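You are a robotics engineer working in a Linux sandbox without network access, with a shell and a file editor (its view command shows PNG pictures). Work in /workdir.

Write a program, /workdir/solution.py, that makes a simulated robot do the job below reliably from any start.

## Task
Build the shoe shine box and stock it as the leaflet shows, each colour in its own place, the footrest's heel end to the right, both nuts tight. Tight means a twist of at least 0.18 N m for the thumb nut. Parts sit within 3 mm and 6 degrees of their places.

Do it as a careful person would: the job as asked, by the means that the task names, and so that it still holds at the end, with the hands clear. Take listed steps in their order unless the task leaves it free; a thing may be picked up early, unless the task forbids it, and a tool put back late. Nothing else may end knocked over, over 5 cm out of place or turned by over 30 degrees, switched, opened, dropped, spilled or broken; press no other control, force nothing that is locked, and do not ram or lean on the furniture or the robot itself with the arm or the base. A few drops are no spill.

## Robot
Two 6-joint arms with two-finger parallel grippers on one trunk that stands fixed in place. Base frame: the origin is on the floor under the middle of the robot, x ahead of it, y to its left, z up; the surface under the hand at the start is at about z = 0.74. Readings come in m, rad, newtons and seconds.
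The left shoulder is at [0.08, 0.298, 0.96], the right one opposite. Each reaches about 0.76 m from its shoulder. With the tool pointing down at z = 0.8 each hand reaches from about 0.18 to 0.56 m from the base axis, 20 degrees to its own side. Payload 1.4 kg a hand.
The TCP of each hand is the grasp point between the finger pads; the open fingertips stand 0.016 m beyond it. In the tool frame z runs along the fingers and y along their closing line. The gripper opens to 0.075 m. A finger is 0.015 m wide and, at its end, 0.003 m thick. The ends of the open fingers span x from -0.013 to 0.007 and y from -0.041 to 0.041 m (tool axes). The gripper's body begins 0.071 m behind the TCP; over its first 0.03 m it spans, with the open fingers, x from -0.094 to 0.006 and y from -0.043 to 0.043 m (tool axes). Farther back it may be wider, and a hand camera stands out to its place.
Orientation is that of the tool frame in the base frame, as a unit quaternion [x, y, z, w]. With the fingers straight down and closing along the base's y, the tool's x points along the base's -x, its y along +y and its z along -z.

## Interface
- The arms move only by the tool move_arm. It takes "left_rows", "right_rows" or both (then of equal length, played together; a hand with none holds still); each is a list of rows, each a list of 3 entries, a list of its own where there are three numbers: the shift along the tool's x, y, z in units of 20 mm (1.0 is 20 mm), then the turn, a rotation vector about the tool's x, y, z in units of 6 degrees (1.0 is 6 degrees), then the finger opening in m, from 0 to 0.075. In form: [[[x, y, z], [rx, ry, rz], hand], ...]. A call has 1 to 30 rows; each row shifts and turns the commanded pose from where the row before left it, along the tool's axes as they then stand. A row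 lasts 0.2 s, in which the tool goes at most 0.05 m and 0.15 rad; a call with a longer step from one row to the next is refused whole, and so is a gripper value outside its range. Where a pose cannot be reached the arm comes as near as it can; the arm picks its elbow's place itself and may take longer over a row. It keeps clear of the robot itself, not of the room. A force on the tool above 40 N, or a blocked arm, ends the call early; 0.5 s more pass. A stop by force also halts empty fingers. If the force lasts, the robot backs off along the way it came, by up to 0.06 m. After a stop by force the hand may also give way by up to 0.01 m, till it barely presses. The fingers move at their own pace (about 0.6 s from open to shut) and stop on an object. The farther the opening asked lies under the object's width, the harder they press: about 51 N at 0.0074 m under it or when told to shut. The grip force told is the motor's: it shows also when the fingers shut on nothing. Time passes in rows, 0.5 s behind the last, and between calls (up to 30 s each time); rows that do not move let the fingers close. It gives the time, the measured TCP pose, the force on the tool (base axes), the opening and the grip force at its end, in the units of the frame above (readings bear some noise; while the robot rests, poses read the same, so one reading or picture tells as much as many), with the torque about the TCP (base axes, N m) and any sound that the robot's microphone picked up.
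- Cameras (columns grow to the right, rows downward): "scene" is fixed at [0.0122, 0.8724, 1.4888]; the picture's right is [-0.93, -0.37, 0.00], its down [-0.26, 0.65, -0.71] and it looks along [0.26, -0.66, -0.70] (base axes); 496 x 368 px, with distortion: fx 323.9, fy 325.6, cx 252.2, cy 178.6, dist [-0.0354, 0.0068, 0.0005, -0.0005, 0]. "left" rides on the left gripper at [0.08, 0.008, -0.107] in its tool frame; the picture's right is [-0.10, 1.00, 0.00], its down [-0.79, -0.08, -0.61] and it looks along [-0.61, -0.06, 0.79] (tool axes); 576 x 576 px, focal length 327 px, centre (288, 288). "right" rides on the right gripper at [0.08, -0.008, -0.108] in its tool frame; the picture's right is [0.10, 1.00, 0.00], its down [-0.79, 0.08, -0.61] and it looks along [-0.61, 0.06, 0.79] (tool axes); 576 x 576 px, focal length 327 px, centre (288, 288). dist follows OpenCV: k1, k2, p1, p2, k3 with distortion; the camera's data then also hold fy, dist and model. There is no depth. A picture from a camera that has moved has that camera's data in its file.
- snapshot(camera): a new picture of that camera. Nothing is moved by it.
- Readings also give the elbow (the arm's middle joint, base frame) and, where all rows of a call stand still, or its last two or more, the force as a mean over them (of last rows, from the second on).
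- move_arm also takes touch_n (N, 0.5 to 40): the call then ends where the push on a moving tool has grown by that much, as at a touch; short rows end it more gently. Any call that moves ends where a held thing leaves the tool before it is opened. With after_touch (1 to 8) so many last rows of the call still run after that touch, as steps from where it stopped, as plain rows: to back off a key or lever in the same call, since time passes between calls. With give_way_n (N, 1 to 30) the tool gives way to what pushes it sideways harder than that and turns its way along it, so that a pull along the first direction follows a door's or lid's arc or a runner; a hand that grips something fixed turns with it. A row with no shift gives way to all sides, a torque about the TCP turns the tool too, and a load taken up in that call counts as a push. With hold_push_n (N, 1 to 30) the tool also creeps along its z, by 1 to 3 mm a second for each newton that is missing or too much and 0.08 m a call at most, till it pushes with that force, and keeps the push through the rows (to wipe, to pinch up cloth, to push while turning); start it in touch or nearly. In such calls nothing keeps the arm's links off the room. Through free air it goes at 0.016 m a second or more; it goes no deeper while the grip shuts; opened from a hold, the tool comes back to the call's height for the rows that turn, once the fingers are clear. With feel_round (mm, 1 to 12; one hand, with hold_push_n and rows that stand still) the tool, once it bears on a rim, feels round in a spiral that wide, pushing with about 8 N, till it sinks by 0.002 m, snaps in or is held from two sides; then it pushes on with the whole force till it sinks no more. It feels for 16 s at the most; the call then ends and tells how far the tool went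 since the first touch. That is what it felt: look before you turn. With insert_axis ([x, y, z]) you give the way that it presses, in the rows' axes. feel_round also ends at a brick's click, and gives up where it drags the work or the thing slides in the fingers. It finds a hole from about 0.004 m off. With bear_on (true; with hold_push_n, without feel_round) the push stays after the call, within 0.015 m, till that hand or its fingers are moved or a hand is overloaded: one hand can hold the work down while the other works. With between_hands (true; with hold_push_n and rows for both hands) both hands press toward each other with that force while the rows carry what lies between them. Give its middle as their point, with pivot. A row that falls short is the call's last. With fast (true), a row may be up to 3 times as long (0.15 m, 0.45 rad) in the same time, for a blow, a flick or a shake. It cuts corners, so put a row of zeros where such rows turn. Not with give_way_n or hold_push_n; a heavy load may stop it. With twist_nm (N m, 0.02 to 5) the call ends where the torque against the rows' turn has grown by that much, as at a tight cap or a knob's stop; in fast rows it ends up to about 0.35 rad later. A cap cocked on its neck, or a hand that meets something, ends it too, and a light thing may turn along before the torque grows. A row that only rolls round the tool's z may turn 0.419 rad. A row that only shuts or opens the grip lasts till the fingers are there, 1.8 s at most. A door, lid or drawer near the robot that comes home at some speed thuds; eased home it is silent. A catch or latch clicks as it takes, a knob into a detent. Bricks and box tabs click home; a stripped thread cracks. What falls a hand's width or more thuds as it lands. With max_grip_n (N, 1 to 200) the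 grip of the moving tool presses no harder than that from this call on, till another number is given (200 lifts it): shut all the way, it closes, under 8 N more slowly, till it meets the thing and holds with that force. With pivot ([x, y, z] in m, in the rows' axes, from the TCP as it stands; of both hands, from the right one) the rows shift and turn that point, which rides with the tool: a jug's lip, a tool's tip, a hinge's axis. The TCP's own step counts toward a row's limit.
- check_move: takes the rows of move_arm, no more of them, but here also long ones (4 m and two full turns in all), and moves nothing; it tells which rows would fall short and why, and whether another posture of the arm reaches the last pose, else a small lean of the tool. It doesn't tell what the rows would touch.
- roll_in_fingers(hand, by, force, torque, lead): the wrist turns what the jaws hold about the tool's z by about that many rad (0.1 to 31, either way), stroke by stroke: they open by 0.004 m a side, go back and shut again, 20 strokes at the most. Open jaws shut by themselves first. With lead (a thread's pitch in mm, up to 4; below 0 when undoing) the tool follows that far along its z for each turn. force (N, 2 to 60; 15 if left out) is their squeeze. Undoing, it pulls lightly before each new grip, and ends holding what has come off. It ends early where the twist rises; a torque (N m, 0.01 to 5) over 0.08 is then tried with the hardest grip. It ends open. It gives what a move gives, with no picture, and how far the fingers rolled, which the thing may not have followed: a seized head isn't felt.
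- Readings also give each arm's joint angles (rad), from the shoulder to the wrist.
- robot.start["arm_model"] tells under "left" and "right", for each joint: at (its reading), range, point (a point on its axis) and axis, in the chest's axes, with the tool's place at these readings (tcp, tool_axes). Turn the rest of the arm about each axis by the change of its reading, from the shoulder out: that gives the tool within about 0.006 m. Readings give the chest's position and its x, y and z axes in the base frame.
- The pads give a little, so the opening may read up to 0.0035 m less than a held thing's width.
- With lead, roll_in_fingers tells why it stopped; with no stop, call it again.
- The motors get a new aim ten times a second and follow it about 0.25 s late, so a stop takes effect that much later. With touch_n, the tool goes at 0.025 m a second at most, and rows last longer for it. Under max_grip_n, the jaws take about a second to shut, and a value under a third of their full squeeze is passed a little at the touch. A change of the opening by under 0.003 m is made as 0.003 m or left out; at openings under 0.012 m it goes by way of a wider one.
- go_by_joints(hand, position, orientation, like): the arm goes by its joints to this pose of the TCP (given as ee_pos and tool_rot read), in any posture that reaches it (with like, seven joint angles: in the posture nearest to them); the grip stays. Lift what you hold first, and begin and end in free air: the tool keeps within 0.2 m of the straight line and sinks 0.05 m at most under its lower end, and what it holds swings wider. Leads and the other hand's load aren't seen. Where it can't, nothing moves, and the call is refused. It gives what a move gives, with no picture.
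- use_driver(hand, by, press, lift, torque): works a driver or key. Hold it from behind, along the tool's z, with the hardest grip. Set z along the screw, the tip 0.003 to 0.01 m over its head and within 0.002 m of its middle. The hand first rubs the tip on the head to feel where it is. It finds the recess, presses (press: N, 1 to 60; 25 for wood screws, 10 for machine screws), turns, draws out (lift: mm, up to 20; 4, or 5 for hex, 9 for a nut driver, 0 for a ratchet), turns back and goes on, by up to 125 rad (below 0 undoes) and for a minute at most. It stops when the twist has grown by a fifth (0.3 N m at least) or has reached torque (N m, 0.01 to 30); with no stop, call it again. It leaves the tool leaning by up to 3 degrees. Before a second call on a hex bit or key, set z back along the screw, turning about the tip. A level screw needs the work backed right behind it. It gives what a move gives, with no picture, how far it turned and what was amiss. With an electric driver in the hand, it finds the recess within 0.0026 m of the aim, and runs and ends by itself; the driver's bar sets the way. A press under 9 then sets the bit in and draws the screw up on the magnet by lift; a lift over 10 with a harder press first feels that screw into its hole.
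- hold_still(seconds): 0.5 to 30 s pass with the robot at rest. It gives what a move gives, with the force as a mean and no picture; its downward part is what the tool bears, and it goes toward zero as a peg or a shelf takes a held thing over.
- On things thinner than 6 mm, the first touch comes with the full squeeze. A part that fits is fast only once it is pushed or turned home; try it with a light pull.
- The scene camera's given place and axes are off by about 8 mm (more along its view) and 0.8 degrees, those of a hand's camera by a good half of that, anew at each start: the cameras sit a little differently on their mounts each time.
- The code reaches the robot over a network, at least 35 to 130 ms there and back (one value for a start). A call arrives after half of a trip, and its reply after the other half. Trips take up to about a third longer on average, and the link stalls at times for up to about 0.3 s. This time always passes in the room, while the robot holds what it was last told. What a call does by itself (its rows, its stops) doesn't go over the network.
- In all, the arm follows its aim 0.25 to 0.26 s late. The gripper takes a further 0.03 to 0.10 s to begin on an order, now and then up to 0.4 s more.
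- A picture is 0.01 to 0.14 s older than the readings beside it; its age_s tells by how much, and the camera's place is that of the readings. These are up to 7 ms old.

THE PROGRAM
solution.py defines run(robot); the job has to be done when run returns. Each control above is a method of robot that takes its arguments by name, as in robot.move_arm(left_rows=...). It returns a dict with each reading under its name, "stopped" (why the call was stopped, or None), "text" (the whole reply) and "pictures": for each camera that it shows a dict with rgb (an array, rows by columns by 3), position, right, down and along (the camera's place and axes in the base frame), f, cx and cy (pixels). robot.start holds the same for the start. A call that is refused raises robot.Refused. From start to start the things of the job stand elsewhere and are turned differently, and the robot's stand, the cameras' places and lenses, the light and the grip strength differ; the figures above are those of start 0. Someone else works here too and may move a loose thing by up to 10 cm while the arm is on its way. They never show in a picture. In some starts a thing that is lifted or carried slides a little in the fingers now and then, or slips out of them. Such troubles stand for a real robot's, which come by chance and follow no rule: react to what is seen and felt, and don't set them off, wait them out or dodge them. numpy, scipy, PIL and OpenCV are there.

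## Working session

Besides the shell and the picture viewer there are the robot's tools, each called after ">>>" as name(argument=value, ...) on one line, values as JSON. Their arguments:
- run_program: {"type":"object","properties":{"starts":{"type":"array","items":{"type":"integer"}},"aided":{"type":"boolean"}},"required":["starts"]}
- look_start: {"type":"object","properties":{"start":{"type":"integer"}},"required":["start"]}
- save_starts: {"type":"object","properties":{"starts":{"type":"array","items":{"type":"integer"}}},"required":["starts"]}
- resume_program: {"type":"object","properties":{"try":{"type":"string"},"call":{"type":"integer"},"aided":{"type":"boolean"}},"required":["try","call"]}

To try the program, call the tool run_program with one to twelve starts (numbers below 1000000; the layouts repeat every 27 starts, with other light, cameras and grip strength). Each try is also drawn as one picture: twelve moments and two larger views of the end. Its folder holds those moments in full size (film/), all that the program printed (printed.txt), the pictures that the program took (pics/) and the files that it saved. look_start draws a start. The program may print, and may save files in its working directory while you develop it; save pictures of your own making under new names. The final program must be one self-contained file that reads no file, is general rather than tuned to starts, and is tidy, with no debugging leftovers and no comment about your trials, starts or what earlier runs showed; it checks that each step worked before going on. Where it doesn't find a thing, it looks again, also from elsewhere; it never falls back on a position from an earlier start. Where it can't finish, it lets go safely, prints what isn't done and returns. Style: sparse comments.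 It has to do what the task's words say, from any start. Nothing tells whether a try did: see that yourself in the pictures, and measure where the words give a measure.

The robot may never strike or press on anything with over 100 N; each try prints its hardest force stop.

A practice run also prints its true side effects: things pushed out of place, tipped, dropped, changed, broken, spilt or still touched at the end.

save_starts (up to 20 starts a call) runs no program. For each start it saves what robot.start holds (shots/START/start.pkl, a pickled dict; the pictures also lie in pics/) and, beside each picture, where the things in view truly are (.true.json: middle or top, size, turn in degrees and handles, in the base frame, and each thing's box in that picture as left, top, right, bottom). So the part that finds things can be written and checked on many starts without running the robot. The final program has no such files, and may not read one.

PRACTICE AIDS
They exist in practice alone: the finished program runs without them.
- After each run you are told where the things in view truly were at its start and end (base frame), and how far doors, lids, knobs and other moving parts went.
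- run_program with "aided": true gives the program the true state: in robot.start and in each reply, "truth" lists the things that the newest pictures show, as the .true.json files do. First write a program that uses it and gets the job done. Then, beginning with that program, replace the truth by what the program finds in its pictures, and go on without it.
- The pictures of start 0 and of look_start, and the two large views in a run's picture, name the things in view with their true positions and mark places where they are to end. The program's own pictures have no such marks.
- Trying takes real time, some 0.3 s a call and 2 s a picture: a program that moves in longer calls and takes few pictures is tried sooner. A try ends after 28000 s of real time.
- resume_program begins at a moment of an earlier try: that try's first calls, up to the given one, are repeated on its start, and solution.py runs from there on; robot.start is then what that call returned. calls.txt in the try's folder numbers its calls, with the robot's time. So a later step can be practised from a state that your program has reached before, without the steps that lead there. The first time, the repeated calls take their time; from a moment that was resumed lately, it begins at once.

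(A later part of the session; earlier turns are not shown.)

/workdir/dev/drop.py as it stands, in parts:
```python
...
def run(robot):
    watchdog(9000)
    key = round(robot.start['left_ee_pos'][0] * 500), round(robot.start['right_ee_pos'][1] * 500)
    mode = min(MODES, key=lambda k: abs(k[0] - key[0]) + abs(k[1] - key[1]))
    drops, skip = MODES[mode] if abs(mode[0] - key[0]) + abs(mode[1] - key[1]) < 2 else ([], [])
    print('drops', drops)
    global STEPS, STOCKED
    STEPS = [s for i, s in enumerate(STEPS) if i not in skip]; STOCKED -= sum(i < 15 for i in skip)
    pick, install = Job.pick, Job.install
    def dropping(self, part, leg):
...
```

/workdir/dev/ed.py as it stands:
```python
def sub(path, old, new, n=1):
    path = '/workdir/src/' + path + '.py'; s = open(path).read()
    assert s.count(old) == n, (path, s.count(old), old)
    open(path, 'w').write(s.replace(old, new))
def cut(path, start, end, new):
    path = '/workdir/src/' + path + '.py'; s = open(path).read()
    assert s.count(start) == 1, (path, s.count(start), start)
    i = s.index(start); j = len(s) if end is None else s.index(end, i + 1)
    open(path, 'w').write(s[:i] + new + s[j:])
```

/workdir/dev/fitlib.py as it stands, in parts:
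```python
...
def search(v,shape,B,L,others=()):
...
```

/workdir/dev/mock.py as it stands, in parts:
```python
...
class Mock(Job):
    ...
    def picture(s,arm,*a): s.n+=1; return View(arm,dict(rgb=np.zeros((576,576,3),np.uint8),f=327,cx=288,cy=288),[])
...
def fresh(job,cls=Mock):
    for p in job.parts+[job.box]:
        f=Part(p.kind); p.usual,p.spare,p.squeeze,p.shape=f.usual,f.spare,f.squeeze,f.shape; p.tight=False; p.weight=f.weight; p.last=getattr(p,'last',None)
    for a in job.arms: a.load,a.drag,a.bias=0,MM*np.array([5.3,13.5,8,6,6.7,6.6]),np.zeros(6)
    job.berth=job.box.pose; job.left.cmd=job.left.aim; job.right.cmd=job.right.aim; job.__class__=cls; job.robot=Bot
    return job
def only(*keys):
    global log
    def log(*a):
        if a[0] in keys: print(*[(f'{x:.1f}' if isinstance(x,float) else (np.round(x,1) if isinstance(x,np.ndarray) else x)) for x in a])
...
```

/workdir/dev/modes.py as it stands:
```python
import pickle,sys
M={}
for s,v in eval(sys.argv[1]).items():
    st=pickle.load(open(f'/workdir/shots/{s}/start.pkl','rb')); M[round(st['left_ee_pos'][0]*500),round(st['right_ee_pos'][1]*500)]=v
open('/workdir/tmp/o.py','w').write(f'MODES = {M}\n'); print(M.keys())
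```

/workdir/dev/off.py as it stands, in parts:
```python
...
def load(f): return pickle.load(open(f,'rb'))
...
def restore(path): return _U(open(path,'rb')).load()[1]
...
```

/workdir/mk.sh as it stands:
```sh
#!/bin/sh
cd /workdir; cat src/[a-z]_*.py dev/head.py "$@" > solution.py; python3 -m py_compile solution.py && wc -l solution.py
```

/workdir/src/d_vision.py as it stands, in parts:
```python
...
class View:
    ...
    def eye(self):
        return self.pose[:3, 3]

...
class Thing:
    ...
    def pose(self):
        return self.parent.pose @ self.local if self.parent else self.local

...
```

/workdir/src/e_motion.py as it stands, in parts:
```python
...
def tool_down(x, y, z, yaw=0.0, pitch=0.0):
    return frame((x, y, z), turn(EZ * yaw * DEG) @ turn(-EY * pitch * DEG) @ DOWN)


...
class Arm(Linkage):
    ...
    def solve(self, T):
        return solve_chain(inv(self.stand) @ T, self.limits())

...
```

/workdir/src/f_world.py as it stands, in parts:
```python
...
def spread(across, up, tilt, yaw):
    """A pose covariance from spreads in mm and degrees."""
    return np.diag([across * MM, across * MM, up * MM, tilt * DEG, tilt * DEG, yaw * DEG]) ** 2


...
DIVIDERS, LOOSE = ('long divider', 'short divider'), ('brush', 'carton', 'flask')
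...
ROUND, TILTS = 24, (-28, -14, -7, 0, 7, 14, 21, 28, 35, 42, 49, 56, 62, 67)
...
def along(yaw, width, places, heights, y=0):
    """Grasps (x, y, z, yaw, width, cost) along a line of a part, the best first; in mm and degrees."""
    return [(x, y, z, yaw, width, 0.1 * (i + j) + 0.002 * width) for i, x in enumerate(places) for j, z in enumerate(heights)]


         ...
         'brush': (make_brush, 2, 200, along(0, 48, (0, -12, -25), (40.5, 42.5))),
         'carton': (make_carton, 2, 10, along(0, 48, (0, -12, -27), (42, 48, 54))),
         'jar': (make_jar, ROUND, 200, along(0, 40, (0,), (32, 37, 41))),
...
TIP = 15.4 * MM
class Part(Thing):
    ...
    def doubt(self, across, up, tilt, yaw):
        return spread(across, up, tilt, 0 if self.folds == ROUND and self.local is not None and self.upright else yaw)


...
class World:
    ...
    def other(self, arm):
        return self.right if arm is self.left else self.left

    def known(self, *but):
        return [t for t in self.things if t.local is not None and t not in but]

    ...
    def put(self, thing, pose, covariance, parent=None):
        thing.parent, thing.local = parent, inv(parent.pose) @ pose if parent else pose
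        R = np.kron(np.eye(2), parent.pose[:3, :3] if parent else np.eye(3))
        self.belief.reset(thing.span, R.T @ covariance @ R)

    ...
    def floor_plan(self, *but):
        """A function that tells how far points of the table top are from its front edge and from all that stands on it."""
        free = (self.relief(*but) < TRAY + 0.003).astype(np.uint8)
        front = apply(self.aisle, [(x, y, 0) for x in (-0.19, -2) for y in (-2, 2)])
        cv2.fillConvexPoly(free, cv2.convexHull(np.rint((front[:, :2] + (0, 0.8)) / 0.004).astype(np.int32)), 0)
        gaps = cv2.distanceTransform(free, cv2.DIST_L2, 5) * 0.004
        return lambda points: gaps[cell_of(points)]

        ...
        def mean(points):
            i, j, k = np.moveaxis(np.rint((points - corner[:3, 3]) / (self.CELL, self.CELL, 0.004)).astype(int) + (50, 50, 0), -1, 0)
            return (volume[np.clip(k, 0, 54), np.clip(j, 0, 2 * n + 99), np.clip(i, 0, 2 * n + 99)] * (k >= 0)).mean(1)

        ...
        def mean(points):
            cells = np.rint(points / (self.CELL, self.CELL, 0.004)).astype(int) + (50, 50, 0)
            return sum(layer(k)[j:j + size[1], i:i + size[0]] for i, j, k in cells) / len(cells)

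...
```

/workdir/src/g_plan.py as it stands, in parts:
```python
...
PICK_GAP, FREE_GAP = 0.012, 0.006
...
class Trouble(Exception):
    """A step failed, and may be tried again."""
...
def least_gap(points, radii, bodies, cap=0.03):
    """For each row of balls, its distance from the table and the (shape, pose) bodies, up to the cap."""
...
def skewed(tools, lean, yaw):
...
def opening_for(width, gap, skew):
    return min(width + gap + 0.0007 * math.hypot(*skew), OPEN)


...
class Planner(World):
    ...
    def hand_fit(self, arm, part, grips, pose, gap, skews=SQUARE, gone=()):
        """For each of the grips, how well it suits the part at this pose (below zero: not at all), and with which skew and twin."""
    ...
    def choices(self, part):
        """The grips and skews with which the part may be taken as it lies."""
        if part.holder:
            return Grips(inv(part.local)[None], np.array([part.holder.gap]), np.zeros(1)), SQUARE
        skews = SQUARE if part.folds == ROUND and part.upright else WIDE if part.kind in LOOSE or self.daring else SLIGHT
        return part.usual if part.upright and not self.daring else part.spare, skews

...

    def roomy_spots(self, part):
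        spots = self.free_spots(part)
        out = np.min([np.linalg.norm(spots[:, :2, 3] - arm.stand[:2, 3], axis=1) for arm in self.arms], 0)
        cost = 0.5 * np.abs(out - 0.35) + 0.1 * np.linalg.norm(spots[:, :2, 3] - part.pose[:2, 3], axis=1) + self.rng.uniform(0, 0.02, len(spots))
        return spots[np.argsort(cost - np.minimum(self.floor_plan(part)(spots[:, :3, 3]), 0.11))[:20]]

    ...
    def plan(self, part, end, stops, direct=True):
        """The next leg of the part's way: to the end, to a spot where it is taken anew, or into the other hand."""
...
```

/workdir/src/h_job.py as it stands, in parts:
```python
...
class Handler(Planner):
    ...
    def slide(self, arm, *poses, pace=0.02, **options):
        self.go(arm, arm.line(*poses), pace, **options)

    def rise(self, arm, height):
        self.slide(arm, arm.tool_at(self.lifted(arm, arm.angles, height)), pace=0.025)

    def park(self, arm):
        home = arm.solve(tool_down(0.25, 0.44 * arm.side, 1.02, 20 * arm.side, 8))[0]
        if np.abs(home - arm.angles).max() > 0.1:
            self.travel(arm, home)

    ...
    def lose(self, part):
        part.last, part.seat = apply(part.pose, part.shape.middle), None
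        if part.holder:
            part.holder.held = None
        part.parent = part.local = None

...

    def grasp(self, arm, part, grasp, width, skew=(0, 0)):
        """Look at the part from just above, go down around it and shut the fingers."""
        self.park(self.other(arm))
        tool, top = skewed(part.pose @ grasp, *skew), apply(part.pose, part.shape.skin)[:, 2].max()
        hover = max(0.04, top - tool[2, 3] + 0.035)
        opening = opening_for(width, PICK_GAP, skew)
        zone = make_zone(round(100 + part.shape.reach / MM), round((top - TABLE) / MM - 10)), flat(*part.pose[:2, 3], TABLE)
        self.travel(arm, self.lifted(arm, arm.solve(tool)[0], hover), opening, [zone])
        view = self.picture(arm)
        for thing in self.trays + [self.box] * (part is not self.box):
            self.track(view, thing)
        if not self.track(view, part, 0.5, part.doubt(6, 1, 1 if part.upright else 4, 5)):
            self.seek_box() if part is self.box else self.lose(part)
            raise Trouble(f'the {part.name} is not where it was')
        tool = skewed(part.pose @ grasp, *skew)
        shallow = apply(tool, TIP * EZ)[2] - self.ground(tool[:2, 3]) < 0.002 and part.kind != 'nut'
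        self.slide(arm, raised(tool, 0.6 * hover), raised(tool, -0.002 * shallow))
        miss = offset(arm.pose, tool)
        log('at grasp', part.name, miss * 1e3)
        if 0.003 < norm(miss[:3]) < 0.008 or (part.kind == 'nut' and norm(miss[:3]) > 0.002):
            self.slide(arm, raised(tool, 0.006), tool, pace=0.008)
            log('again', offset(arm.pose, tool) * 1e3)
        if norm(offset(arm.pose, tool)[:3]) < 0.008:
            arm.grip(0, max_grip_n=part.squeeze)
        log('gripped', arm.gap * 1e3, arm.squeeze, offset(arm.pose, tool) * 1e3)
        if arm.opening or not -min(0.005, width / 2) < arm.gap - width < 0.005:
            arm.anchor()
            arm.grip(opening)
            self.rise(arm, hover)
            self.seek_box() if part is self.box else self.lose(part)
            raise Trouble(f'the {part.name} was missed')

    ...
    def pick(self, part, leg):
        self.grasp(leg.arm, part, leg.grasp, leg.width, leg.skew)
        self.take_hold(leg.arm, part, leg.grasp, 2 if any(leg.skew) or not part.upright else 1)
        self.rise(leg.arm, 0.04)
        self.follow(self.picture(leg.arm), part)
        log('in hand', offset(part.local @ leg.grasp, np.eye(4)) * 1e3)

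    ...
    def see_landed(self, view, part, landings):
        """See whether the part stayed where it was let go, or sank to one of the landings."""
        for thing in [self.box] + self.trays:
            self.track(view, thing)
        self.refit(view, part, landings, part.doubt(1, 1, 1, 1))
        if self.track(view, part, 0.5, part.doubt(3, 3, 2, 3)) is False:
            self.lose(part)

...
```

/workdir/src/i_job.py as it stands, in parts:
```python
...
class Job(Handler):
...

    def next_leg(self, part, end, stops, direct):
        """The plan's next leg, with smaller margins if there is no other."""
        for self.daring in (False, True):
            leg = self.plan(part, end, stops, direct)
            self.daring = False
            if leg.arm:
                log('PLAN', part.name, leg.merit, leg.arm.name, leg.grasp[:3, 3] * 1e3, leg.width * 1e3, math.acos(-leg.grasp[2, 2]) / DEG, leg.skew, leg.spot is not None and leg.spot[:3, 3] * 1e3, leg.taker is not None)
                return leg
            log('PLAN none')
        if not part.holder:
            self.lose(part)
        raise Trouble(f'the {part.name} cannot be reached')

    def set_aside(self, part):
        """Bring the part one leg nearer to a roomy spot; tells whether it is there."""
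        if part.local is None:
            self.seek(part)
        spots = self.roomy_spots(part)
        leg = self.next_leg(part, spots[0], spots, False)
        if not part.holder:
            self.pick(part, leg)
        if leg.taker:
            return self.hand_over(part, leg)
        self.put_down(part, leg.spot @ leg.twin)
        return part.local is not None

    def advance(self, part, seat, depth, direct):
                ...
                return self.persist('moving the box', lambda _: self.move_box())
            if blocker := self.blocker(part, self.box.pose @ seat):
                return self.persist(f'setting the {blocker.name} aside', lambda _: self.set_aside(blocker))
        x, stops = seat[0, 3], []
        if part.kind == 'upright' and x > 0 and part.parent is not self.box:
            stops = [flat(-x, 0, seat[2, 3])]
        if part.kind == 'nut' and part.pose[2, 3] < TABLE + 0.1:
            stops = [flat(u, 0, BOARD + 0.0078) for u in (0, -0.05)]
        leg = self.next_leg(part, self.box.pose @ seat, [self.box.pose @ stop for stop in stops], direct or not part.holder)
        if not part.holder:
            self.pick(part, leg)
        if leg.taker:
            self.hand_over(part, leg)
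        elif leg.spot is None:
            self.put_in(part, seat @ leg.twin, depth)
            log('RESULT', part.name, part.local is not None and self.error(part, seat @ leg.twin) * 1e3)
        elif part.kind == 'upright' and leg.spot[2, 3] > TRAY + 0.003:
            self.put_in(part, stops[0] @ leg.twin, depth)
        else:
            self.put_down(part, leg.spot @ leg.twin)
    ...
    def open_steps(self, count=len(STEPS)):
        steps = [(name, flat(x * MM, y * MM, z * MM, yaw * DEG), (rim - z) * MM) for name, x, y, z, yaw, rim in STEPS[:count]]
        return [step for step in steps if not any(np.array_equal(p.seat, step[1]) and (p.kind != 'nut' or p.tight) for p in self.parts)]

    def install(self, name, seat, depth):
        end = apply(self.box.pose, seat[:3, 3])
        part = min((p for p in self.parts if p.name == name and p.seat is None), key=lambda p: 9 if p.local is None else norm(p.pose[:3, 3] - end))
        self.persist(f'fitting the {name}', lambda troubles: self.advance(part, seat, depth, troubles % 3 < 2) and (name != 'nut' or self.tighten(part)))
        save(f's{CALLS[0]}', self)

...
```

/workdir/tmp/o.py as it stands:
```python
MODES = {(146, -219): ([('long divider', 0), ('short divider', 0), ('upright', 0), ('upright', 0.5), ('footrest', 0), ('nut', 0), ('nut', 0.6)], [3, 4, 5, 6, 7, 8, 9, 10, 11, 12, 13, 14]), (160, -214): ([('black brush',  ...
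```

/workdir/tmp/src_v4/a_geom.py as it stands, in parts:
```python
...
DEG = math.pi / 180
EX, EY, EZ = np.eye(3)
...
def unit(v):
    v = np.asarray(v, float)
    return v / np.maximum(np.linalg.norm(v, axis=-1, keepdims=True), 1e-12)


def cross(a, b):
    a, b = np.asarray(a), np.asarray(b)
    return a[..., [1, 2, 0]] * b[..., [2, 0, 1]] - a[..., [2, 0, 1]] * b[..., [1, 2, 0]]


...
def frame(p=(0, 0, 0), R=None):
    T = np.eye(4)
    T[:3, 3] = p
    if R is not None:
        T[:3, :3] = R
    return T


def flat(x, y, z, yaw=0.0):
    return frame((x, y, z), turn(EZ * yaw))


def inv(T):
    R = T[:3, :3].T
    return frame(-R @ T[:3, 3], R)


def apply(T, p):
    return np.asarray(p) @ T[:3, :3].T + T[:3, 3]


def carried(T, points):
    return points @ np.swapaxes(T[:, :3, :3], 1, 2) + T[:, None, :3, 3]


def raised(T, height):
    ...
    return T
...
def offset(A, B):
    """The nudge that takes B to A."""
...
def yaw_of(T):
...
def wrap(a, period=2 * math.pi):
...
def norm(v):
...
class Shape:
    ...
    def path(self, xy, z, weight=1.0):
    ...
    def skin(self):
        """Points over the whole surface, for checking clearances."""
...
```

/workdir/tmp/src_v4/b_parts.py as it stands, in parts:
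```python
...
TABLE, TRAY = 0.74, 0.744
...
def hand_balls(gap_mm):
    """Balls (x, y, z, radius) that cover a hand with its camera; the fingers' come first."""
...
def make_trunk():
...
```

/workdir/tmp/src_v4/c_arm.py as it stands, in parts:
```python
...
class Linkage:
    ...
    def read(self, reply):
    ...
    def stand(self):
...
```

View /workdir/tmp/a.png

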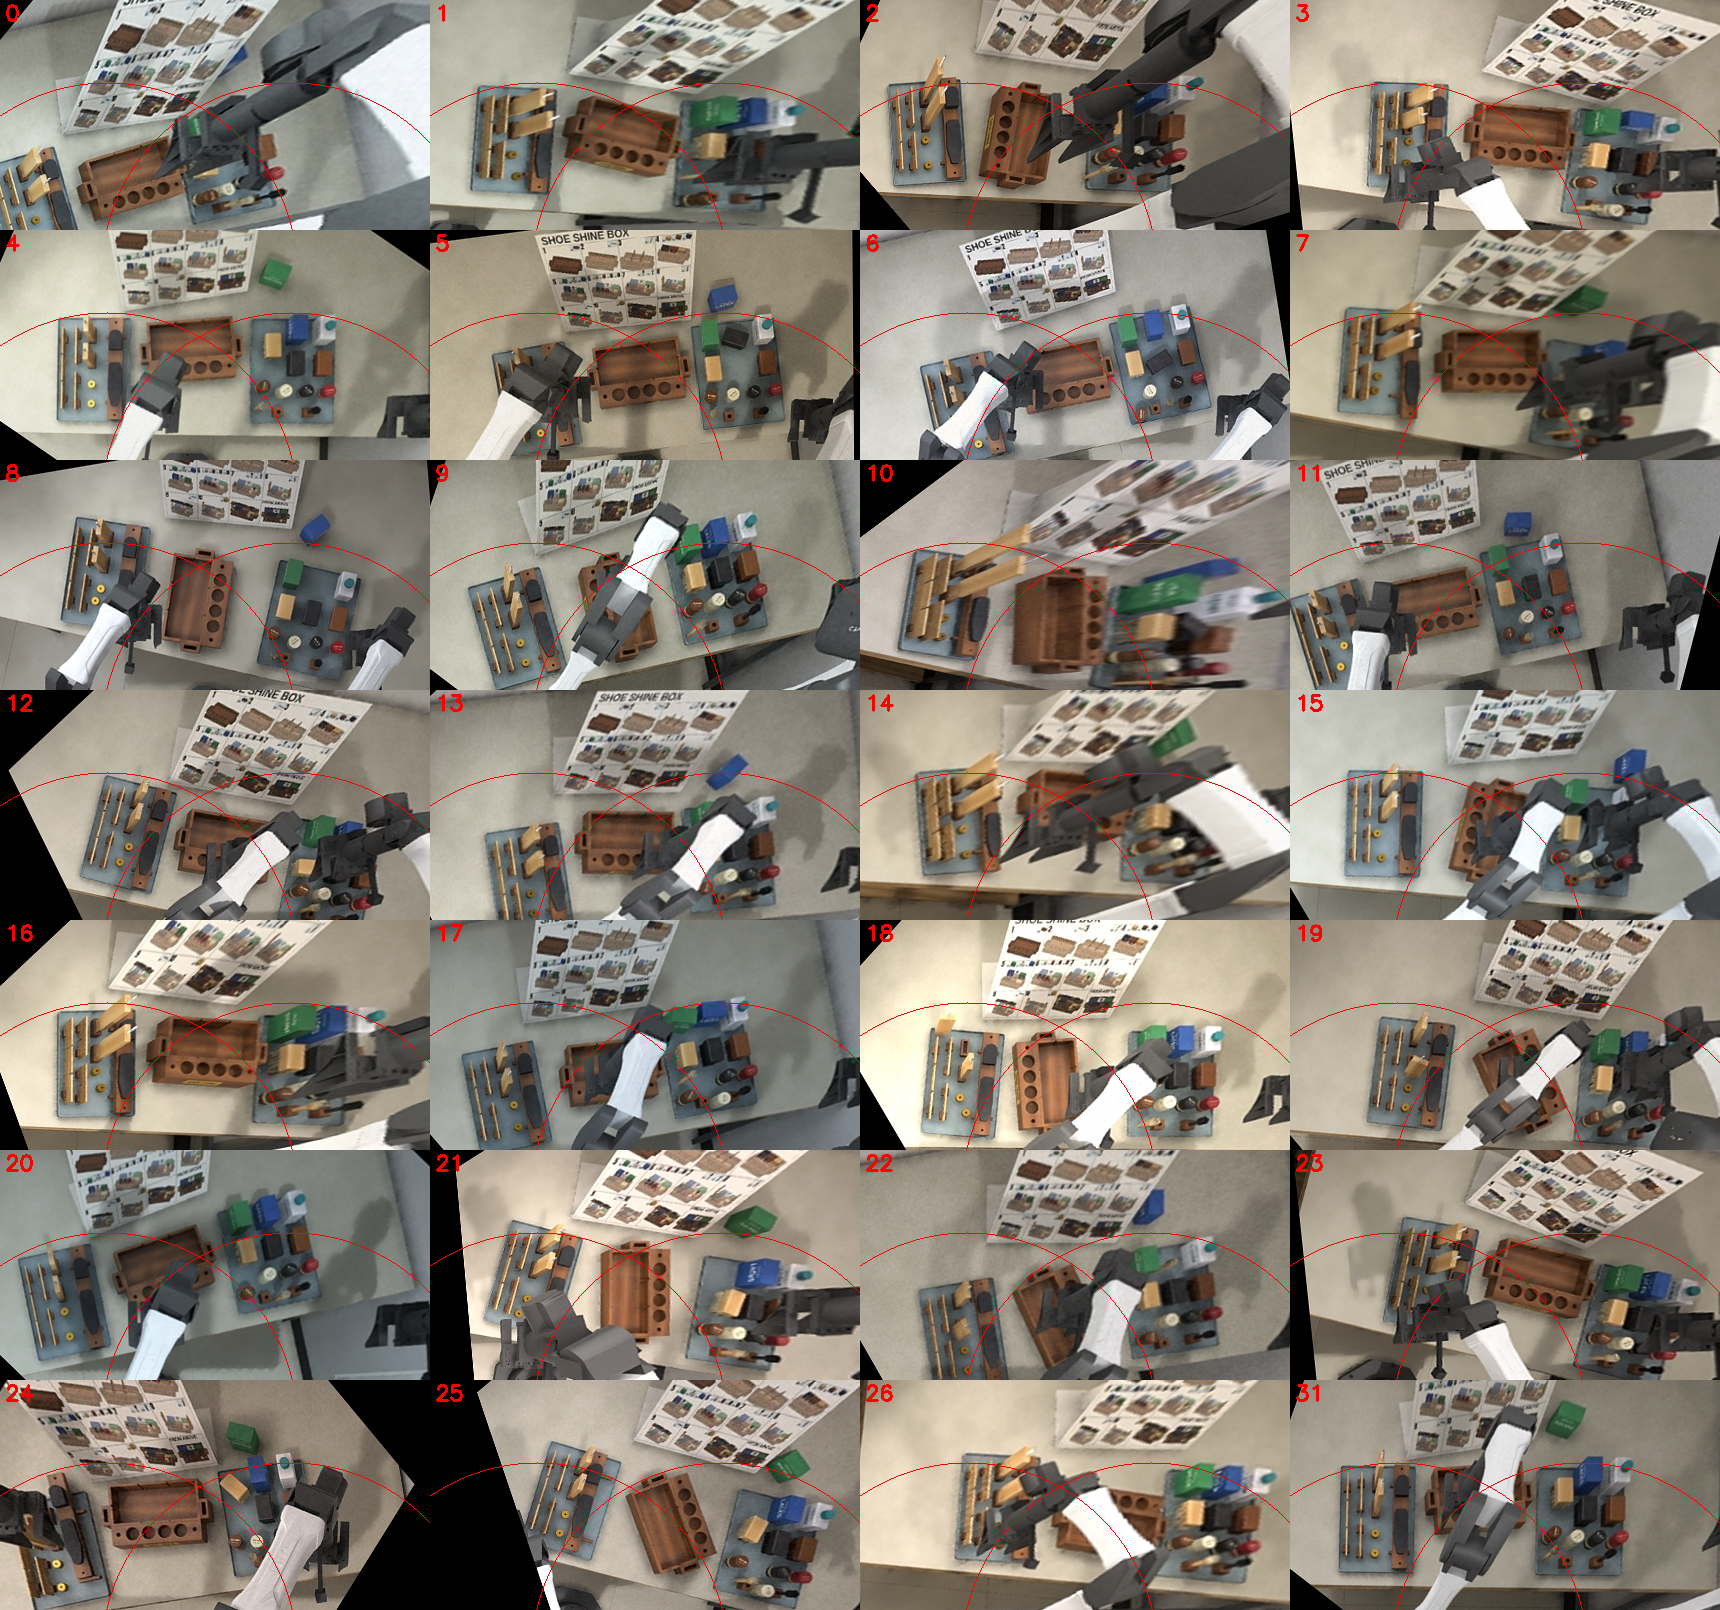

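```bash
cd /workdir; export OMP_NUM_THREADS=1 OPENBLAS_NUM_THREADS=1; head -c 700 shots/4/pics/*scene.true.json; echo; cat > tmp/t.py <<'E'
import sys,re,collections; sys.path.insert(0,'dev')
exec(open('dev/mock.py').read())
for s in range(40):
    seen={}
    for f in glob.glob(f'shots/{s}/pics/*.true.json'):
        j=json.load(open(f)); 
        for t in (j if isinstance(j,list) else j['things']):
            if re.search('carton|lace|wipe|pack',t['name']): seen[str({k:v for k,v in t.items() if 'box' not in k and 'size' not in k})]=1
    if seen: print(s,list(seen))
for f in sorted(glob.glob('runs/*/box.pk')):
    try: job=restore(f)
    except Exception as e: print(f,e); continue
    for p in job.parts:
        if p.kind=='carton' and p.local is not None:
            d=p.pose[:2,3]-job.right.stand[:2,3]
            if norm(d)>.6: print(f,p.name,p.pose[:3,3]*1e3,'r',round(norm(d),3),'rel yaw',round(wrap(yaw_of(p.pose)-math.atan2(d[1],d[0]),math.pi)/DEG))
job=fresh(restore('runs/021_start4/box.pk')); p=[p for p in job.parts if p.name=='green carton'][0]
print(p.shape.hi,p.shape.lo)
for job.daring in (False,True):
  for r in np.arange(.6,.79,.02):
    row=[]
    for yaw in range(-90,91,10):
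        p.local=flat(*(job.right.stand[:2,3]+r*np.array([math.cos(-.6),math.sin(-.6)])),TABLE,-.6+yaw*DEG)
        g,sk=job.choices(p); row.append('#' if job.hand_fit(job.right,p,g,p.pose,PICK_GAP,sk)[0].max()>0 else '.')
    print(f'{r:.2f}',' '.join(row))
E
timeout 400 python3 tmp/t.py; grep -n "def make_carton" -A14 src/b_parts.py; grep -n "FINGER" src/b_parts.py | head; grep -n "def make_leaflet" -A14 src/b_parts.py
```

```text
{"time_s": 0.0, "things": [{"name": "shine box", "centre": [0.567, 0.048, 0.76], "size": [0.332, 0.194, 0.04], "yaw": -86.0, "tilt": 0, "foot_top_z": [0.74, 0.78], "box": [171, 123, 281, 217]}, {"name": "long divider", "centre": [0.512, 0.472, 0.761], "size": [0.269, 0.005, 0.031], "yaw": 179.0, "tilt": 0, "foot_top_z": [0.746, 0.777], "box": [93, 228, 140, 309]}, {"name": "short divider", "centre": [0.436, 0.428, 0.761], "size": [0.005, 0.123, 0.031], "yaw": -91.0, "tilt": 0, "foot_top_z": [0.746, 0.777], "box": [130, 262, 154, 301]}, {"name": "upright", "centre": [0.54, 0.377, 0.814], "size": [0.016, 0.05, 0.137], "yaw": -91.0, "tilt": 0, "foot_top_z": [0.746, 0.883], "box": [122, 228, 145
6 ["{'name': 'lace box', 'centre': [0.63, -0.3, 0.776], 'yaw': 13.0, 'tilt': 0, 'foot_top_z': [0.744, 0.808]}"]
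7 ["{'name': 'lace box', 'centre': [0.516, -0.359, 0.776], 'yaw': -10.0, 'tilt': 0, 'foot_top_z': [0.744, 0.808]}"]
30 ["{'name': 'lace box', 'centre': [0.555, -0.436, 0.776], 'yaw': 81.0, 'tilt': 0, 'foot_top_z': [0.744, 0.808]}"]
37 ["{'name': 'lace box', 'centre': [0.558, -0.371, 0.772], 'yaw': 93.0, 'tilt': 0, 'foot_top_z': [0.74, 0.804]}"]
runs/012_start14/box.pk green carton [ 804.77 -363.82  739.12] r 0.747 rel yaw 26
runs/012_start25/box.pk green carton [ 663.14 -527.08  738.82] r 0.647 rel yaw 61
runs/016_start14/box.pk green carton [ 804.13 -359.21  738.96] r 0.746 rel yaw 26
runs/017_start0/box.pk blue carton [730.71 -79.04 740.94] r 0.71 rel yaw 87
runs/017_start25/box.pk green carton [ 658.6  -525.64  739.37] r 0.642 rel yaw 56
runs/017_start7/box.pk green carton [ 707.35 -282.41  739.89] r 0.654 rel yaw 70
runs/018_start25/box.pk green carton [ 657.5  -523.26  740.83] r 0.64 rel yaw 61
runs/018_start7/box.pk green carton [ 707.79 -281.03  739.9 ] r 0.654 rel yaw 70
runs/020_start14/box.pk green carton [ 805.18 -361.99  738.42] r 0.747 rel yaw 26
runs/021_start2/box.pk green carton [ 645.22 -175.22  743.54] r 0.602 rel yaw -14
runs/021_start4/box.pk green carton [ 817.07 -214.3   739.82] r 0.768 rel yaw 64
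[0.04 0.02 0.06] [-0.04 -0.02  0.  ]
0.60 # # # # # # # # # # # # # # # # # # #
0.62 . # # # # # # # # # # # # # # # # # .
0.64 . # # # # # # # # # # # # # # # # # .
0.66 . . # # # # # # # # # # # # # # # . .
0.68 . . # # # # # # # # # # # # # # # . .
0.70 . . . # # # # # # # # # # # # # . . .
0.72 . . . # # # # # # # # # # # # # . . .
0.74 . . . . # # # # # # # # # # # . . . .
0.76 . . . . . . # # # # # # # . . . . . .
0.78 . . . . . . . . . . . . . . . . . . .
0.60 # # # # # # # # # # # # # # # # # # #
0.62 # # # # # # # # # # # # # # # # # # #
0.64 . # # # # # # # # # # # # # # # # # .
0.66 . . # # # # # # # # # # # # # # # . .
0.68 . . # # # # # # # # # # # # # # # . .
0.70 . . . # # # # # # # # # # # # # . . .
0.72 . . . # # # # # # # # # # # # # . . .
0.74 . . . . # # # # # # # # # # # . . . .
0.76 . . . . . # # # # # # # # . . . . . .
0.78 . . . . . . . . . . . . . . . . . . .
155:def make_carton():
156-    s = Shape('own')
157-    s.block(-39, 39, -24, 24, 0, 64)
158-    return s.done()
159-
160-
161-def make_flask():
162-    s = Shape('white')
163-    s.block(-39, 39, -24, 24, 0, 63.5, 4)
164-    s.paint = 'teal'
165-    s.rod(0, 0, 63.5, 83, 14.2, 1.5, ends=(0.7, 1))
166-    return s.done()
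167-
168-
169-# ---------------------------------------------------------------- the robot's body
172:FINGER = ((15.4, -4.9, -0.5, 2.7), (6, -14.1, 0.05, 4.55), (-6, -24.9, 0.7, 6.4), (-20, -37.5, 1.5, 10.9),
174:FINGER_FRONT, PAD = 5.8, 8 * MM
179:                      ((FINGER_FRONT, inner), (FINGER_FRONT, outer), (back, outer), (back, inner))])
180:            for z, back, inner, outer in FINGER]
202:    balls, sections = [], np.array(FINGER[::-1])
206:        for x in np.linspace(back + r, FINGER_FRONT - r, 1 + math.ceil((FINGER_FRONT - back - 2 * r) / (2 + 1.5 * r))):
55:def make_leaflet():
56-    s = Shape(None, 12.0)
57-    up = np.array([math.sin(33 * DEG), 0, math.cos(33 * DEG)])
58-    corners = [EY * y + up * h for y, h in ((-210, 2), (210, 2), (210, 309), (-210, 309))]
59-    s.solid(corners + [(190, y, 0) for y in (-210, 210)])
60-    for a, b in zip(corners, corners[1:] + corners[:1]):
61-        s.line(a - EX, b - EX)
62-    for y in range(-202, 203, 101):
63-        s.line(EY * y + up * 8 - EX, EY * y + up * 276 - EX, weight=0.5)
64-    for h in (95, 186):
65-        s.line(EY * -202 + up * h - EX, EY * 202 + up * h - EX, weight=0.5)
66-    return s.done()
67-
68-
69-def make_divider(half, notches, notched_top):
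```

```bash
cd /workdir; export OMP_NUM_THREADS=1 OPENBLAS_NUM_THREADS=1; cat > tmp/t.py <<'E'
import numpy as np
from scipy.optimize import least_squares
C=np.array([(a*39,b*24) for a in (1,-1) for b in (1,-1)])
U=np.array([(a,b) for a in np.linspace(-36,36,13) for b in np.linspace(-21,21,8)])
for name,P in (('corners',C),('uniform',U)):
  for p,n,t in (((-39,15),(1,0),(0,1)),((30,-24),(0,1),(1,0))):
    for phi in (0,15,30,40):
        f=np.array(n)*np.cos(np.radians(phi))+np.array(t)*np.sin(np.radians(phi)); l=p[0]*f[1]-p[1]*f[0]
        def res(c):
            v=np.c_[-(P-c)[:,1],(P-c)[:,0]]*np.sign(l); v/=np.sqrt((v*v).sum(1)+4)[:,None]; F=v.mean(0); m=(P[:,0]*v[:,1]-P[:,1]*v[:,0]).mean()
            return [(F[0]*f[1]-F[1]*f[0])*30,m-l*np.linalg.norm(F)]
        e=np.array([-f[1],f[0]])*1300/l
        print(name,p,phi,round(l),least_squares(res,e).x.round(),e.round())
E
python3 tmp/t.py; cat src/a_geom.py | sed -n 1,110p
```

```text
corners (-39, 15) 0 -15 [  -0. -110.] [  0. -87.]
corners (-39, 15) 15 -25 [ 23. -65.] [ 14. -51.]
corners (-39, 15) 30 -32 [ 37. -30.] [ 20. -35.]
corners (-39, 15) 40 -37 [ 39. -25.] [ 23. -27.]
corners (30, -24) 0 30 [-53.  -0.] [-43.   0.]
corners (30, -24) 15 35 [-44.  19.] [-36.  10.]
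corners (30, -24) 30 38 [-40.  24.] [-30.  17.]
corners (30, -24) 40 38 [-39.  24.] [-26.  22.]
uniform (-39, 15) 0 -15 [  0. -36.] [  0. -87.]
uniform (-39, 15) 15 -25 [  8. -22.] [ 14. -51.]
uniform (-39, 15) 30 -32 [ 13. -16.] [ 20. -35.]
uniform (-39, 15) 40 -37 [ 15. -13.] [ 23. -27.]
uniform (30, -24) 0 30 [-24.   0.] [-43.   0.]
uniform (30, -24) 15 35 [-22.   5.] [-36.  10.]
uniform (30, -24) 30 38 [-19.   8.] [-30.  17.]
uniform (30, -24) 40 38 [-17.  11.] [-26.  22.]
import itertools
import math
from collections import namedtuple
from contextlib import suppress
from functools import cache, cached_property

import cv2
import numpy as np
from scipy.spatial import ConvexHull
from scipy.spatial.transform import Rotation

cv2.setNumThreads(1)

MM = 0.001
DEG = math.pi / 180
EX, EY, EZ = np.eye(3)


# ---------------------------------------------------------------- frames

def unit(v):
    v = np.asarray(v, float)
    return v / np.maximum(np.linalg.norm(v, axis=-1, keepdims=True), 1e-12)


def cross(a, b):
    a, b = np.asarray(a), np.asarray(b)
    return a[..., [1, 2, 0]] * b[..., [2, 0, 1]] - a[..., [2, 0, 1]] * b[..., [1, 2, 0]]


def turn(w):
    return cv2.Rodrigues(np.asarray(w, float))[0]


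def turn_of(R):
    w = np.array([R[2, 1] - R[1, 2], R[0, 2] - R[2, 0], R[1, 0] - R[0, 1]]) / 2
    s, c = math.sqrt(w @ w), (R[0, 0] + R[1, 1] + R[2, 2] - 1) / 2
    if c < -0.9:
        return Rotation.from_matrix(R).as_rotvec()
    return w * (math.atan2(s, c) / s if s > 1e-9 else 1.0)


def frame(p=(0, 0, 0), R=None):
    T = np.eye(4)
    T[:3, 3] = p
    if R is not None:
        T[:3, :3] = R
    return T


def flat(x, y, z, yaw=0.0):
    return frame((x, y, z), turn(EZ * yaw))


def inv(T):
    R = T[:3, :3].T
    return frame(-R @ T[:3, 3], R)


def apply(T, p):
    return np.asarray(p) @ T[:3, :3].T + T[:3, 3]


def carried(T, points):
    return points @ np.swapaxes(T[:, :3, :3], 1, 2) + T[:, None, :3, 3]


def raised(T, height):
    T = np.array(T)
    T[..., 2, 3] += height
    return T


def shifted(T, d):
    return frame(T[:3, 3] + d, T[:3, :3])


def nudged(T, d):
    """T shifted by d[:3] and turned about its own origin by d[3:], in the parent's axes."""
    return frame(T[:3, 3] + d[:3], turn(d[3:]) @ T[:3, :3])


def offset(A, B):
    """The nudge that takes B to A."""
    return np.concatenate([A[:3, 3] - B[:3, 3], turn_of(A[:3, :3] @ B[:3, :3].T)])


def yaw_of(T):
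    return math.atan2(T[1, 0], T[0, 0])


def wrap(a, period=2 * math.pi):
    return (a + period / 2) % period - period / 2


def norm(v):
    return float(np.linalg.norm(v))


def skew(v):
    return np.array([[0, -v[2], v[1]], [v[2], 0, -v[0]], [-v[1], v[0], 0.0]])


def spread_out(points, most, apart):
    """A choice of the points that covers them evenly."""
    chosen, far = [], np.linalg.norm(points - points.mean(0), axis=1) + 9
    while len(chosen) < most and far.max() > apart:
        chosen.append(points[far.argmax()])
        far = np.minimum(far, np.linalg.norm(points - chosen[-1], axis=1))
    return np.array(chosen)
```

```bash
cd /workdir; export OMP_NUM_THREADS=1 OPENBLAS_NUM_THREADS=1; cat > tmp/e.py <<'E'
import sys; sys.path.insert(0,'dev')
from ed import *
sub('g_plan','''    def roomy_spots(self, part):
''','''    def swings(self, part):
        """Ways to swing a part about a corner by a push next to the opposite one, as its poses, the spots pushed and the way they face."""
        centre, half = apply(part.pose, part.shape.middle), (part.shape.hi - part.shape.lo) / 2
        sides = (part.pose[:3, :3] * half).T[np.argsort(np.abs(part.pose[2, :3]))[:2]] * (1, 1, 0)
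        for (a, b), i, j in itertools.product((sides, sides[::-1]), (1, -1), (1, -1)):
            face, edge = i * a, j * b
            pivot, spot = frame(centre - face - edge), centre + face + edge - 0.01 * unit(edge)
            moves = np.array([pivot @ flat(0, 0, 0, np.sign(cross(face, edge)[2]) * k * 6 * DEG) @ inv(pivot) for k in range(-1, 13)])
            for n in range(5, 15, 2):
                yield moves[:n] @ part.pose, carried(moves[:n], spot[None])[:, 0], moves[:n, :3, :3] @ unit(face)

    def pusher(self, arm, part, poses, spots, faces):
        """Poses of the shut tool that keep its tip on the spots, and their merit (below zero: none will do)."""
        balls, floor = hand_balls(0), apply(part.pose, part.shape.skin)[:, 2].min()
        tips, heading = balls[balls[:, 2] > 0.012], math.atan2(*(spots[0] - arm.stand[:3, 3])[1::-1]) / DEG
        options = np.array(list(itertools.product((0.6, 0.9, 1.2, 1.5), range(-40, 41, 10), (0, 20, 35, 45, 55, 62, 68, 75), (0, -45, 45, -80, 80))))
        tools = np.array([[tool_down(0, 0, floor + up * (spots[0, 2] - floor), heading + yaw, tilt) @ flat(0, 0, -TIP, roll * DEG)] * len(spots)
                          for up, yaw, tilt, roll in options])
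        reach = ((tips[:, :3] - TIP * EZ) @ np.swapaxes(tools[:, 0, :3, :3], 1, 2) @ -faces.T + tips[:, 3:]).max(1)
        tools[..., :2, 3] += (spots + reach[..., None] * faces)[..., :2]
        room = np.minimum(arm.solve(tools)[1].min(1), arm.solve(raised(tools[:, 0], 0.03))[1] + 0.03)
        merit = np.where(room > 0.04, 1 + np.minimum(room, 0.25) - 0.4 * options[:, 0] - 0.001 * np.abs(options[:, 3]), -1)
        bodies = [(t.shape, t.pose) for t in self.known(part)] + [(make_trunk(), np.eye(4))]
        for k in range(0, len(spots), 2):
            if (ok := merit > 0).any():
                points, rest = carried(tools[ok, k], balls[:, :3]), balls[:, 2] < 0.008
                free = np.minimum(least_gap(points, balls[:, 3], bodies, 0.008) - 0.004,
                                  least_gap(points[:, rest], balls[rest, 3], [(part.shape, poses[k])], 0.004) + 0.0005)
                merit[ok] = np.where(free > 0, merit[ok] + 60 * free, -1)
        return merit.max(), tools[merit.argmax()]

    def plan_push(self, part):
        """The arm, tool poses and part poses of a push after which the part can be taken better; None if there is none."""
        def fit(pose):
            return max(self.hand_fit(arm, part, grips, pose, PICK_GAP, skews)[0].max() for arm in self.arms)

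        (grips, skews), gaps, options = self.choices(part), self.floor_plan(part), []
        least = max(fit(part.pose) + 0.1, 0)
        for poses, spots, faces in self.swings(part):
            if gaps(carried(poses[2:], part.shape.skin[:60])).min() > 0.006 and (gain := fit(poses[-1])) > least:
                for arm in self.arms:
                    merit, tools = self.pusher(arm, part, poses, spots, faces)
                    options += [(2 * gain + merit - 0.01 * len(poses), arm, tools, poses[1:])] * (merit > 0)
        return max(options, key=lambda option: option[0])[1:] if options else None

    def roomy_spots(self, part):
''')
sub('g_plan','poses[1:])] * (merit > 0)','poses[1:])] if merit > 0 else []')
sub('h_job','''    def grasp(self, arm, part, grasp, width, skew=(0, 0)):
        """Look at the part from just above, go down around it and shut the fingers."""
        self.park(self.other(arm))
        tool, top = skewed(part.pose @ grasp, *skew), apply(part.pose, part.shape.skin)[:, 2].max()
        hover = max(0.04, top - tool[2, 3] + 0.035)
        opening = opening_for(width, PICK_GAP, skew)
''','''    def approach(self, arm, part, tool, opening):
        """Go above the tool's pose and look at the part from there; tells how far above."""
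        self.park(self.other(arm))
        top = apply(part.pose, part.shape.skin)[:, 2].max()
        hover = max(0.04, top - tool[2, 3] + 0.035)
''')
sub('h_job','''            raise Trouble(f'the {part.name} is not where it was')
''','''            raise Trouble(f'the {part.name} is not where it was')
        return hover

    def push(self, part, arm, tools, poses):
        hover = self.approach(arm, part, tools[0], 0)
        moved = flat(*part.pose[:2, 3], 0, offset(part.pose, poses[0])[5]) @ flat(*-poses[0, :2, 3], 0)
        self.slide(arm, raised(moved @ tools[0], 0.6 * hover), moved @ tools[0])
        log('at push', offset(arm.pose, moved @ tools[0]) * 1e3, part.pose[:3, 3] * 1e3, yaw_of(part.pose) / DEG)
        self.slide(arm, *moved @ tools[1:], moved @ tools[-2], pace=0.008, learn=False)
        self.put(part, moved @ poses[-1], part.doubt(5, 0.5, 0.5, 6))
        self.rise(arm, hover)
        self.see_landed(self.picture(arm), part, moved @ poses)
        log('pushed', part.local is not None and offset(part.pose, moved @ poses[-1]) * 1e3)

    def grasp(self, arm, part, grasp, width, skew=(0, 0)):
        opening = opening_for(width, PICK_GAP, skew)
        hover = self.approach(arm, part, skewed(part.pose @ grasp, *skew), opening)
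''')
cut('i_job','    def next_leg(self','    def set_aside(self','''    def take(self, part, end, stops, direct):
        """Plan the next leg, with smaller margins if need be, and have the part in hand for it; None if it had to be pushed first."""
        for self.daring in (False, True):
            leg = self.plan(part, end, stops, direct)
            push = None if leg.arm or part.holder or part.folds == ROUND else self.plan_push(part)
            self.daring = False
            if push:
                log('PUSH', part.name, push[0].name, push[1][0, :3, 3] * 1e3, push[0].solve(push[1][0])[0] / DEG, offset(push[2][-1], push[2][0]) * 1e3)
                return self.push(part, *push)
            if leg.arm:
                log('PLAN', part.name, leg.merit, leg.arm.name, leg.grasp[:3, 3] * 1e3, leg.width * 1e3, math.acos(-leg.grasp[2, 2]) / DEG, leg.skew, leg.spot is not None and leg.spot[:3, 3] * 1e3, leg.taker is not None)
                if not part.holder:
                    self.pick(part, leg)
                return leg
            log('PLAN none')
        if not part.holder:
            self.lose(part)
        raise Trouble(f'the {part.name} cannot be reached')

''')
sub('i_job','''        leg = self.next_leg(part, spots[0], spots, False)
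        if not part.holder:
            self.pick(part, leg)
''','''        leg = self.take(part, spots[0], spots, False)
        if not leg:
            return False
''')
sub('i_job','''        leg = self.next_leg(part, self.box.pose @ seat, [self.box.pose @ stop for stop in stops], direct or not part.holder)
        if not part.holder:
            self.pick(part, leg)
''','''        leg = self.take(part, self.box.pose @ seat, [self.box.pose @ stop for stop in stops], direct or not part.holder)
        if not leg:
            return False
''')
sub('f_world',"'carton': (make_carton, 2, 10, along(0, 48, (0, -12, -27), (42, 48, 54))),","'carton': (make_carton, 2, 10, along(0, 48, (0, -12, -27, -33), (42, 48, 54, 58))),")
E
python3 tmp/e.py; cat dev/ed.py; grep -n "next_leg" -r src dev/*.py; cat > tmp/t.py <<'E'
import sys,re,collections; sys.path.insert(0,'dev')
exec(open('dev/mock.py').read())
only('TROUBLE','PLAN','PUSH')
for run,name in (('021_start4','green carton'),('017_start0','blue carton')):
    job=fresh(restore(f'runs/{run}/box.pk')); t=time.time()
    for step in job.open_steps():
        p=[p for p in job.parts if p.name==step[0] and p.seat is None][0]
        if step[0]==name: job.install(*step); break
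        job.put(p,job.box.pose@step[1],spread(1,1,1,1),job.box); p.seat=step[1]
    print(time.time()-t)
E
timeout 500 python3 tmp/t.py
```

```text
def sub(path, old, new, n=1):
    path = '/workdir/src/' + path + '.py'; s = open(path).read()
    assert s.count(old) == n, (path, s.count(old), old)
    open(path, 'w').write(s.replace(old, new))
def cut(path, start, end, new):
    path = '/workdir/src/' + path + '.py'; s = open(path).read()
    assert s.count(start) == 1, (path, s.count(start), start)
    i = s.index(start); j = len(s) if end is None else s.index(end, i + 1)
    open(path, 'w').write(s[:i] + new + s[j:])
PUSH green carton right [ 782.1 -258.3  766. ] [ -1.1  88.8 -55.1  -4.3   4.1  77.6] [   -5.5    49.4     0.     -0.      0.  -1151.9]
PLAN green carton -0.6 right [-40.4   0.   61.1] 48.0 67.0 (0, 0) [ 520. -200.  744.] False
PLAN green carton 1.9 right [-1.9  0.  49.8] 48.0 14.0 (0, 0) False False
3.813647985458374
PUSH blue carton right [682.4 -73.8 786.6] [ 19.2  65.4 -11.2 -23.8  19.  -89.9] [  29.4   14.3    0.    -0.    -0.  -733. ]
PLAN blue carton -0.2 right [-34.1   0.   51.8] 48.0 62.0 (12, -18) [500. 120. 740.] False
PLAN blue carton 2.1 left [ 0.  0. 50.] 48.0 0.0 (0, 0) False False
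6.124809741973877
```

```bash
cd /workdir; export OMP_NUM_THREADS=1 OPENBLAS_NUM_THREADS=1; cat > tmp/t.py <<'E'
import sys,re,collections; sys.path.insert(0,'dev')
exec(open('dev/mock.py').read())
for run,name in (('021_start4','green carton'),('017_start0','blue carton')):
    job=fresh(restore(f'runs/{run}/box.pk')); t=time.time()
    for step in job.open_steps():
        p=[p for p in job.parts if p.name==step[0] and p.seat is None][0]
        if step[0]==name: break
        job.put(p,job.box.pose@step[1],spread(1,1,1,1),job.box); p.seat=step[1]
    gaps=job.floor_plan(p); g,sk=job.choices(p)
    for poses,spots,faces in job.swings(p):
        d=poses[-1][:2,3]-job.right.stand[:2,3]
        m=job.pusher(job.right,p,poses,spots,faces)[0]
        if m>0: print(len(poses),faces[0][:2],'r %.3f yaw %.0f gap %.3f fit %.2f push %.2f'%(norm(d),wrap(yaw_of(poses[-1])-math.atan2(d[1],d[0]),math.pi)/DEG,gaps(carried(poses[2:], p.shape.skin[:60])).min(),job.hand_fit(job.right,p,g,poses[-1],PICK_GAP,sk)[0].max(),m))
    print(time.time()-t)
E
timeout 500 python3 tmp/t.py
```

```text
5 [-0.24 -0.97] r 0.762 yaw 45 gap 0.024 fit -0.68 push 1.44
7 [-0.24 -0.97] r 0.761 yaw 32 gap 0.018 fit 0.70 push 1.68
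9 [-0.24 -0.97] r 0.762 yaw 20 gap 0.016 fit 0.84 push 1.92
11 [-0.24 -0.97] r 0.765 yaw 7 gap 0.012 fit 1.05 push 2.16
13 [-0.24 -0.97] r 0.769 yaw -6 gap 0.008 fit 0.96 push 2.40
5 [-0.9   0.43] r 0.777 yaw 83 gap 0.040 fit -0.68 push 1.61
7 [-0.9   0.43] r 0.785 yaw -85 gap 0.040 fit -0.68 push 1.65
1.819561243057251
5 [-0.93 -0.36] r 0.724 yaw 69 gap 0.053 fit -0.68 push 1.65
7 [-0.93 -0.36] r 0.733 yaw 56 gap 0.050 fit -0.68 push 1.72
9 [-0.93 -0.36] r 0.743 yaw 45 gap 0.048 fit 0.85 push 1.78
5 [-0.99 -0.16] r 0.723 yaw -75 gap 0.064 fit -0.68 push 1.67
7 [-0.99 -0.16] r 0.733 yaw -62 gap 0.064 fit -0.68 push 1.78
9 [-0.99 -0.16] r 0.742 yaw -51 gap 0.064 fit -0.68 push 1.84
11 [-0.99 -0.16] r 0.752 yaw -39 gap 0.064 fit 0.75 push 1.56
5 [ 0.36 -0.93] r 0.700 yaw 68 gap 0.054 fit -0.68 push 1.16
7 [ 0.36 -0.93] r 0.695 yaw 55 gap 0.046 fit 0.88 push 1.27
2.2102322578430176
```

```bash
cd /workdir; export OMP_NUM_THREADS=1 OPENBLAS_NUM_THREADS=1; cat > tmp/e.py <<'E'
import sys; sys.path.insert(0,'dev')
from ed import *
cut('g_plan','    def pusher(self','    def plan_push(self','''    def pusher(self, arm, part, poses, spots, faces):
        """Poses of the shut tool that keep its tip on the spots, and their merit (below zero: none will do)."""
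        balls, floor = hand_balls(0), apply(part.pose, part.shape.skin)[:, 2].min()
        tips, rest = balls[balls[:, 2] > 0.012], balls[:, 2] < 0.008
        heading = math.atan2(*(spots[0] - arm.stand[:3, 3])[1::-1]) / DEG
        options = np.array(list(itertools.product((0.02, 0.028, 0.036, 0.044), range(-40, 41, 10), (0, 20, 35, 45, 55, 62, 68, 75), (0, -45, 45, -80, 80))))
        tools = np.array([[tool_down(0, 0, floor + up, heading + yaw, tilt) @ flat(0, 0, -TIP, roll * DEG)] * len(spots)
                          for up, yaw, tilt, roll in options])
        proud = ((tips[:, :3] - TIP * EZ) @ np.swapaxes(tools[:, 0, :3, :3], 1, 2) @ -faces.T + tips[:, 3:]).max(1)
        tools[..., :2, 3] += (spots + proud[..., None] * faces)[..., :2]
        room = np.minimum(arm.solve(tools)[1].min(1), arm.solve(raised(tools[:, 0], 0.03))[1] + 0.03)
        tipping = options[:, 0] / ((spots[1] - apply(part.pose, part.shape.middle)) @ faces[1])
        free = np.where((room > 0.04) & (tipping < 1.6), 0.004, -1)
        bodies = [(t.shape, t.pose) for t in self.known(part)] + [(make_trunk(), np.eye(4))]
        for k in range(0, len(spots), 2):
            if (ok := free > 0).any():
                points = carried(tools[ok, k], balls[:, :3])
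                free[ok] = np.min([free[ok], least_gap(points, balls[:, 3], bodies, 0.008) - 0.004,
                                   least_gap(points[:, rest], balls[rest, 3], [(part.shape, poses[k])], 0.004) + 0.0005], 0)
        merit = np.where(free > 0, 1 + np.minimum(room, 0.25) + 60 * free - 0.5 * tipping - 0.001 * np.abs(options[:, 3]), -1)
        return merit.max(), tools[merit.argmax()]

''')
sub('i_job','part.holder or part.folds == ROUND else self.plan_push','part.holder or part.kind not in LOOSE else self.plan_push')
E
python3 tmp/e.py; timeout 500 python3 tmp/t.py; python3 dev/modes.py "{4:([],[i for i in range(20) if i not in (6,8)]),0:([],[i for i in range(20) if i!=6]),5:([],[i for i in range(20) if i!=6]),11:([],[i for i in range(20) if i!=6])}"; sed 's/watchdog(9000)/watchdog(2400)/' dev/drop.py > tmp/drop.py; ./mk.sh tmp/drop.py tmp/o.py
```

```text
5 [-0.24 -0.97] r 0.762 yaw 45 gap 0.024 fit -0.68 push 0.98
7 [-0.24 -0.97] r 0.761 yaw 32 gap 0.018 fit 0.70 push 0.98
9 [-0.24 -0.97] r 0.762 yaw 20 gap 0.016 fit 0.84 push 0.98
11 [-0.24 -0.97] r 0.765 yaw 7 gap 0.012 fit 1.05 push 0.98
13 [-0.24 -0.97] r 0.769 yaw -6 gap 0.008 fit 0.96 push 0.98
5 [-0.9   0.43] r 0.777 yaw 83 gap 0.040 fit -0.68 push 0.96
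7 [-0.9   0.43] r 0.785 yaw -85 gap 0.040 fit -0.68 push 0.69
1.798393964767456
5 [-0.93 -0.36] r 0.724 yaw 69 gap 0.053 fit -0.68 push 0.99
7 [-0.93 -0.36] r 0.733 yaw 56 gap 0.050 fit -0.68 push 0.82
9 [-0.93 -0.36] r 0.743 yaw 45 gap 0.048 fit 0.85 push 0.53
5 [-0.99 -0.16] r 0.723 yaw -75 gap 0.064 fit -0.68 push 1.02
7 [-0.99 -0.16] r 0.733 yaw -62 gap 0.064 fit -0.68 push 0.86
9 [-0.99 -0.16] r 0.742 yaw -51 gap 0.064 fit -0.68 push 0.61
5 [ 0.36 -0.93] r 0.700 yaw 68 gap 0.054 fit -0.68 push 0.85
7 [ 0.36 -0.93] r 0.695 yaw 55 gap 0.046 fit 0.88 push 0.73
2.0947506427764893
dict_keys([(144, -224), (139, -177), (149, -237), (142, -191)])
2709 solution.py
```

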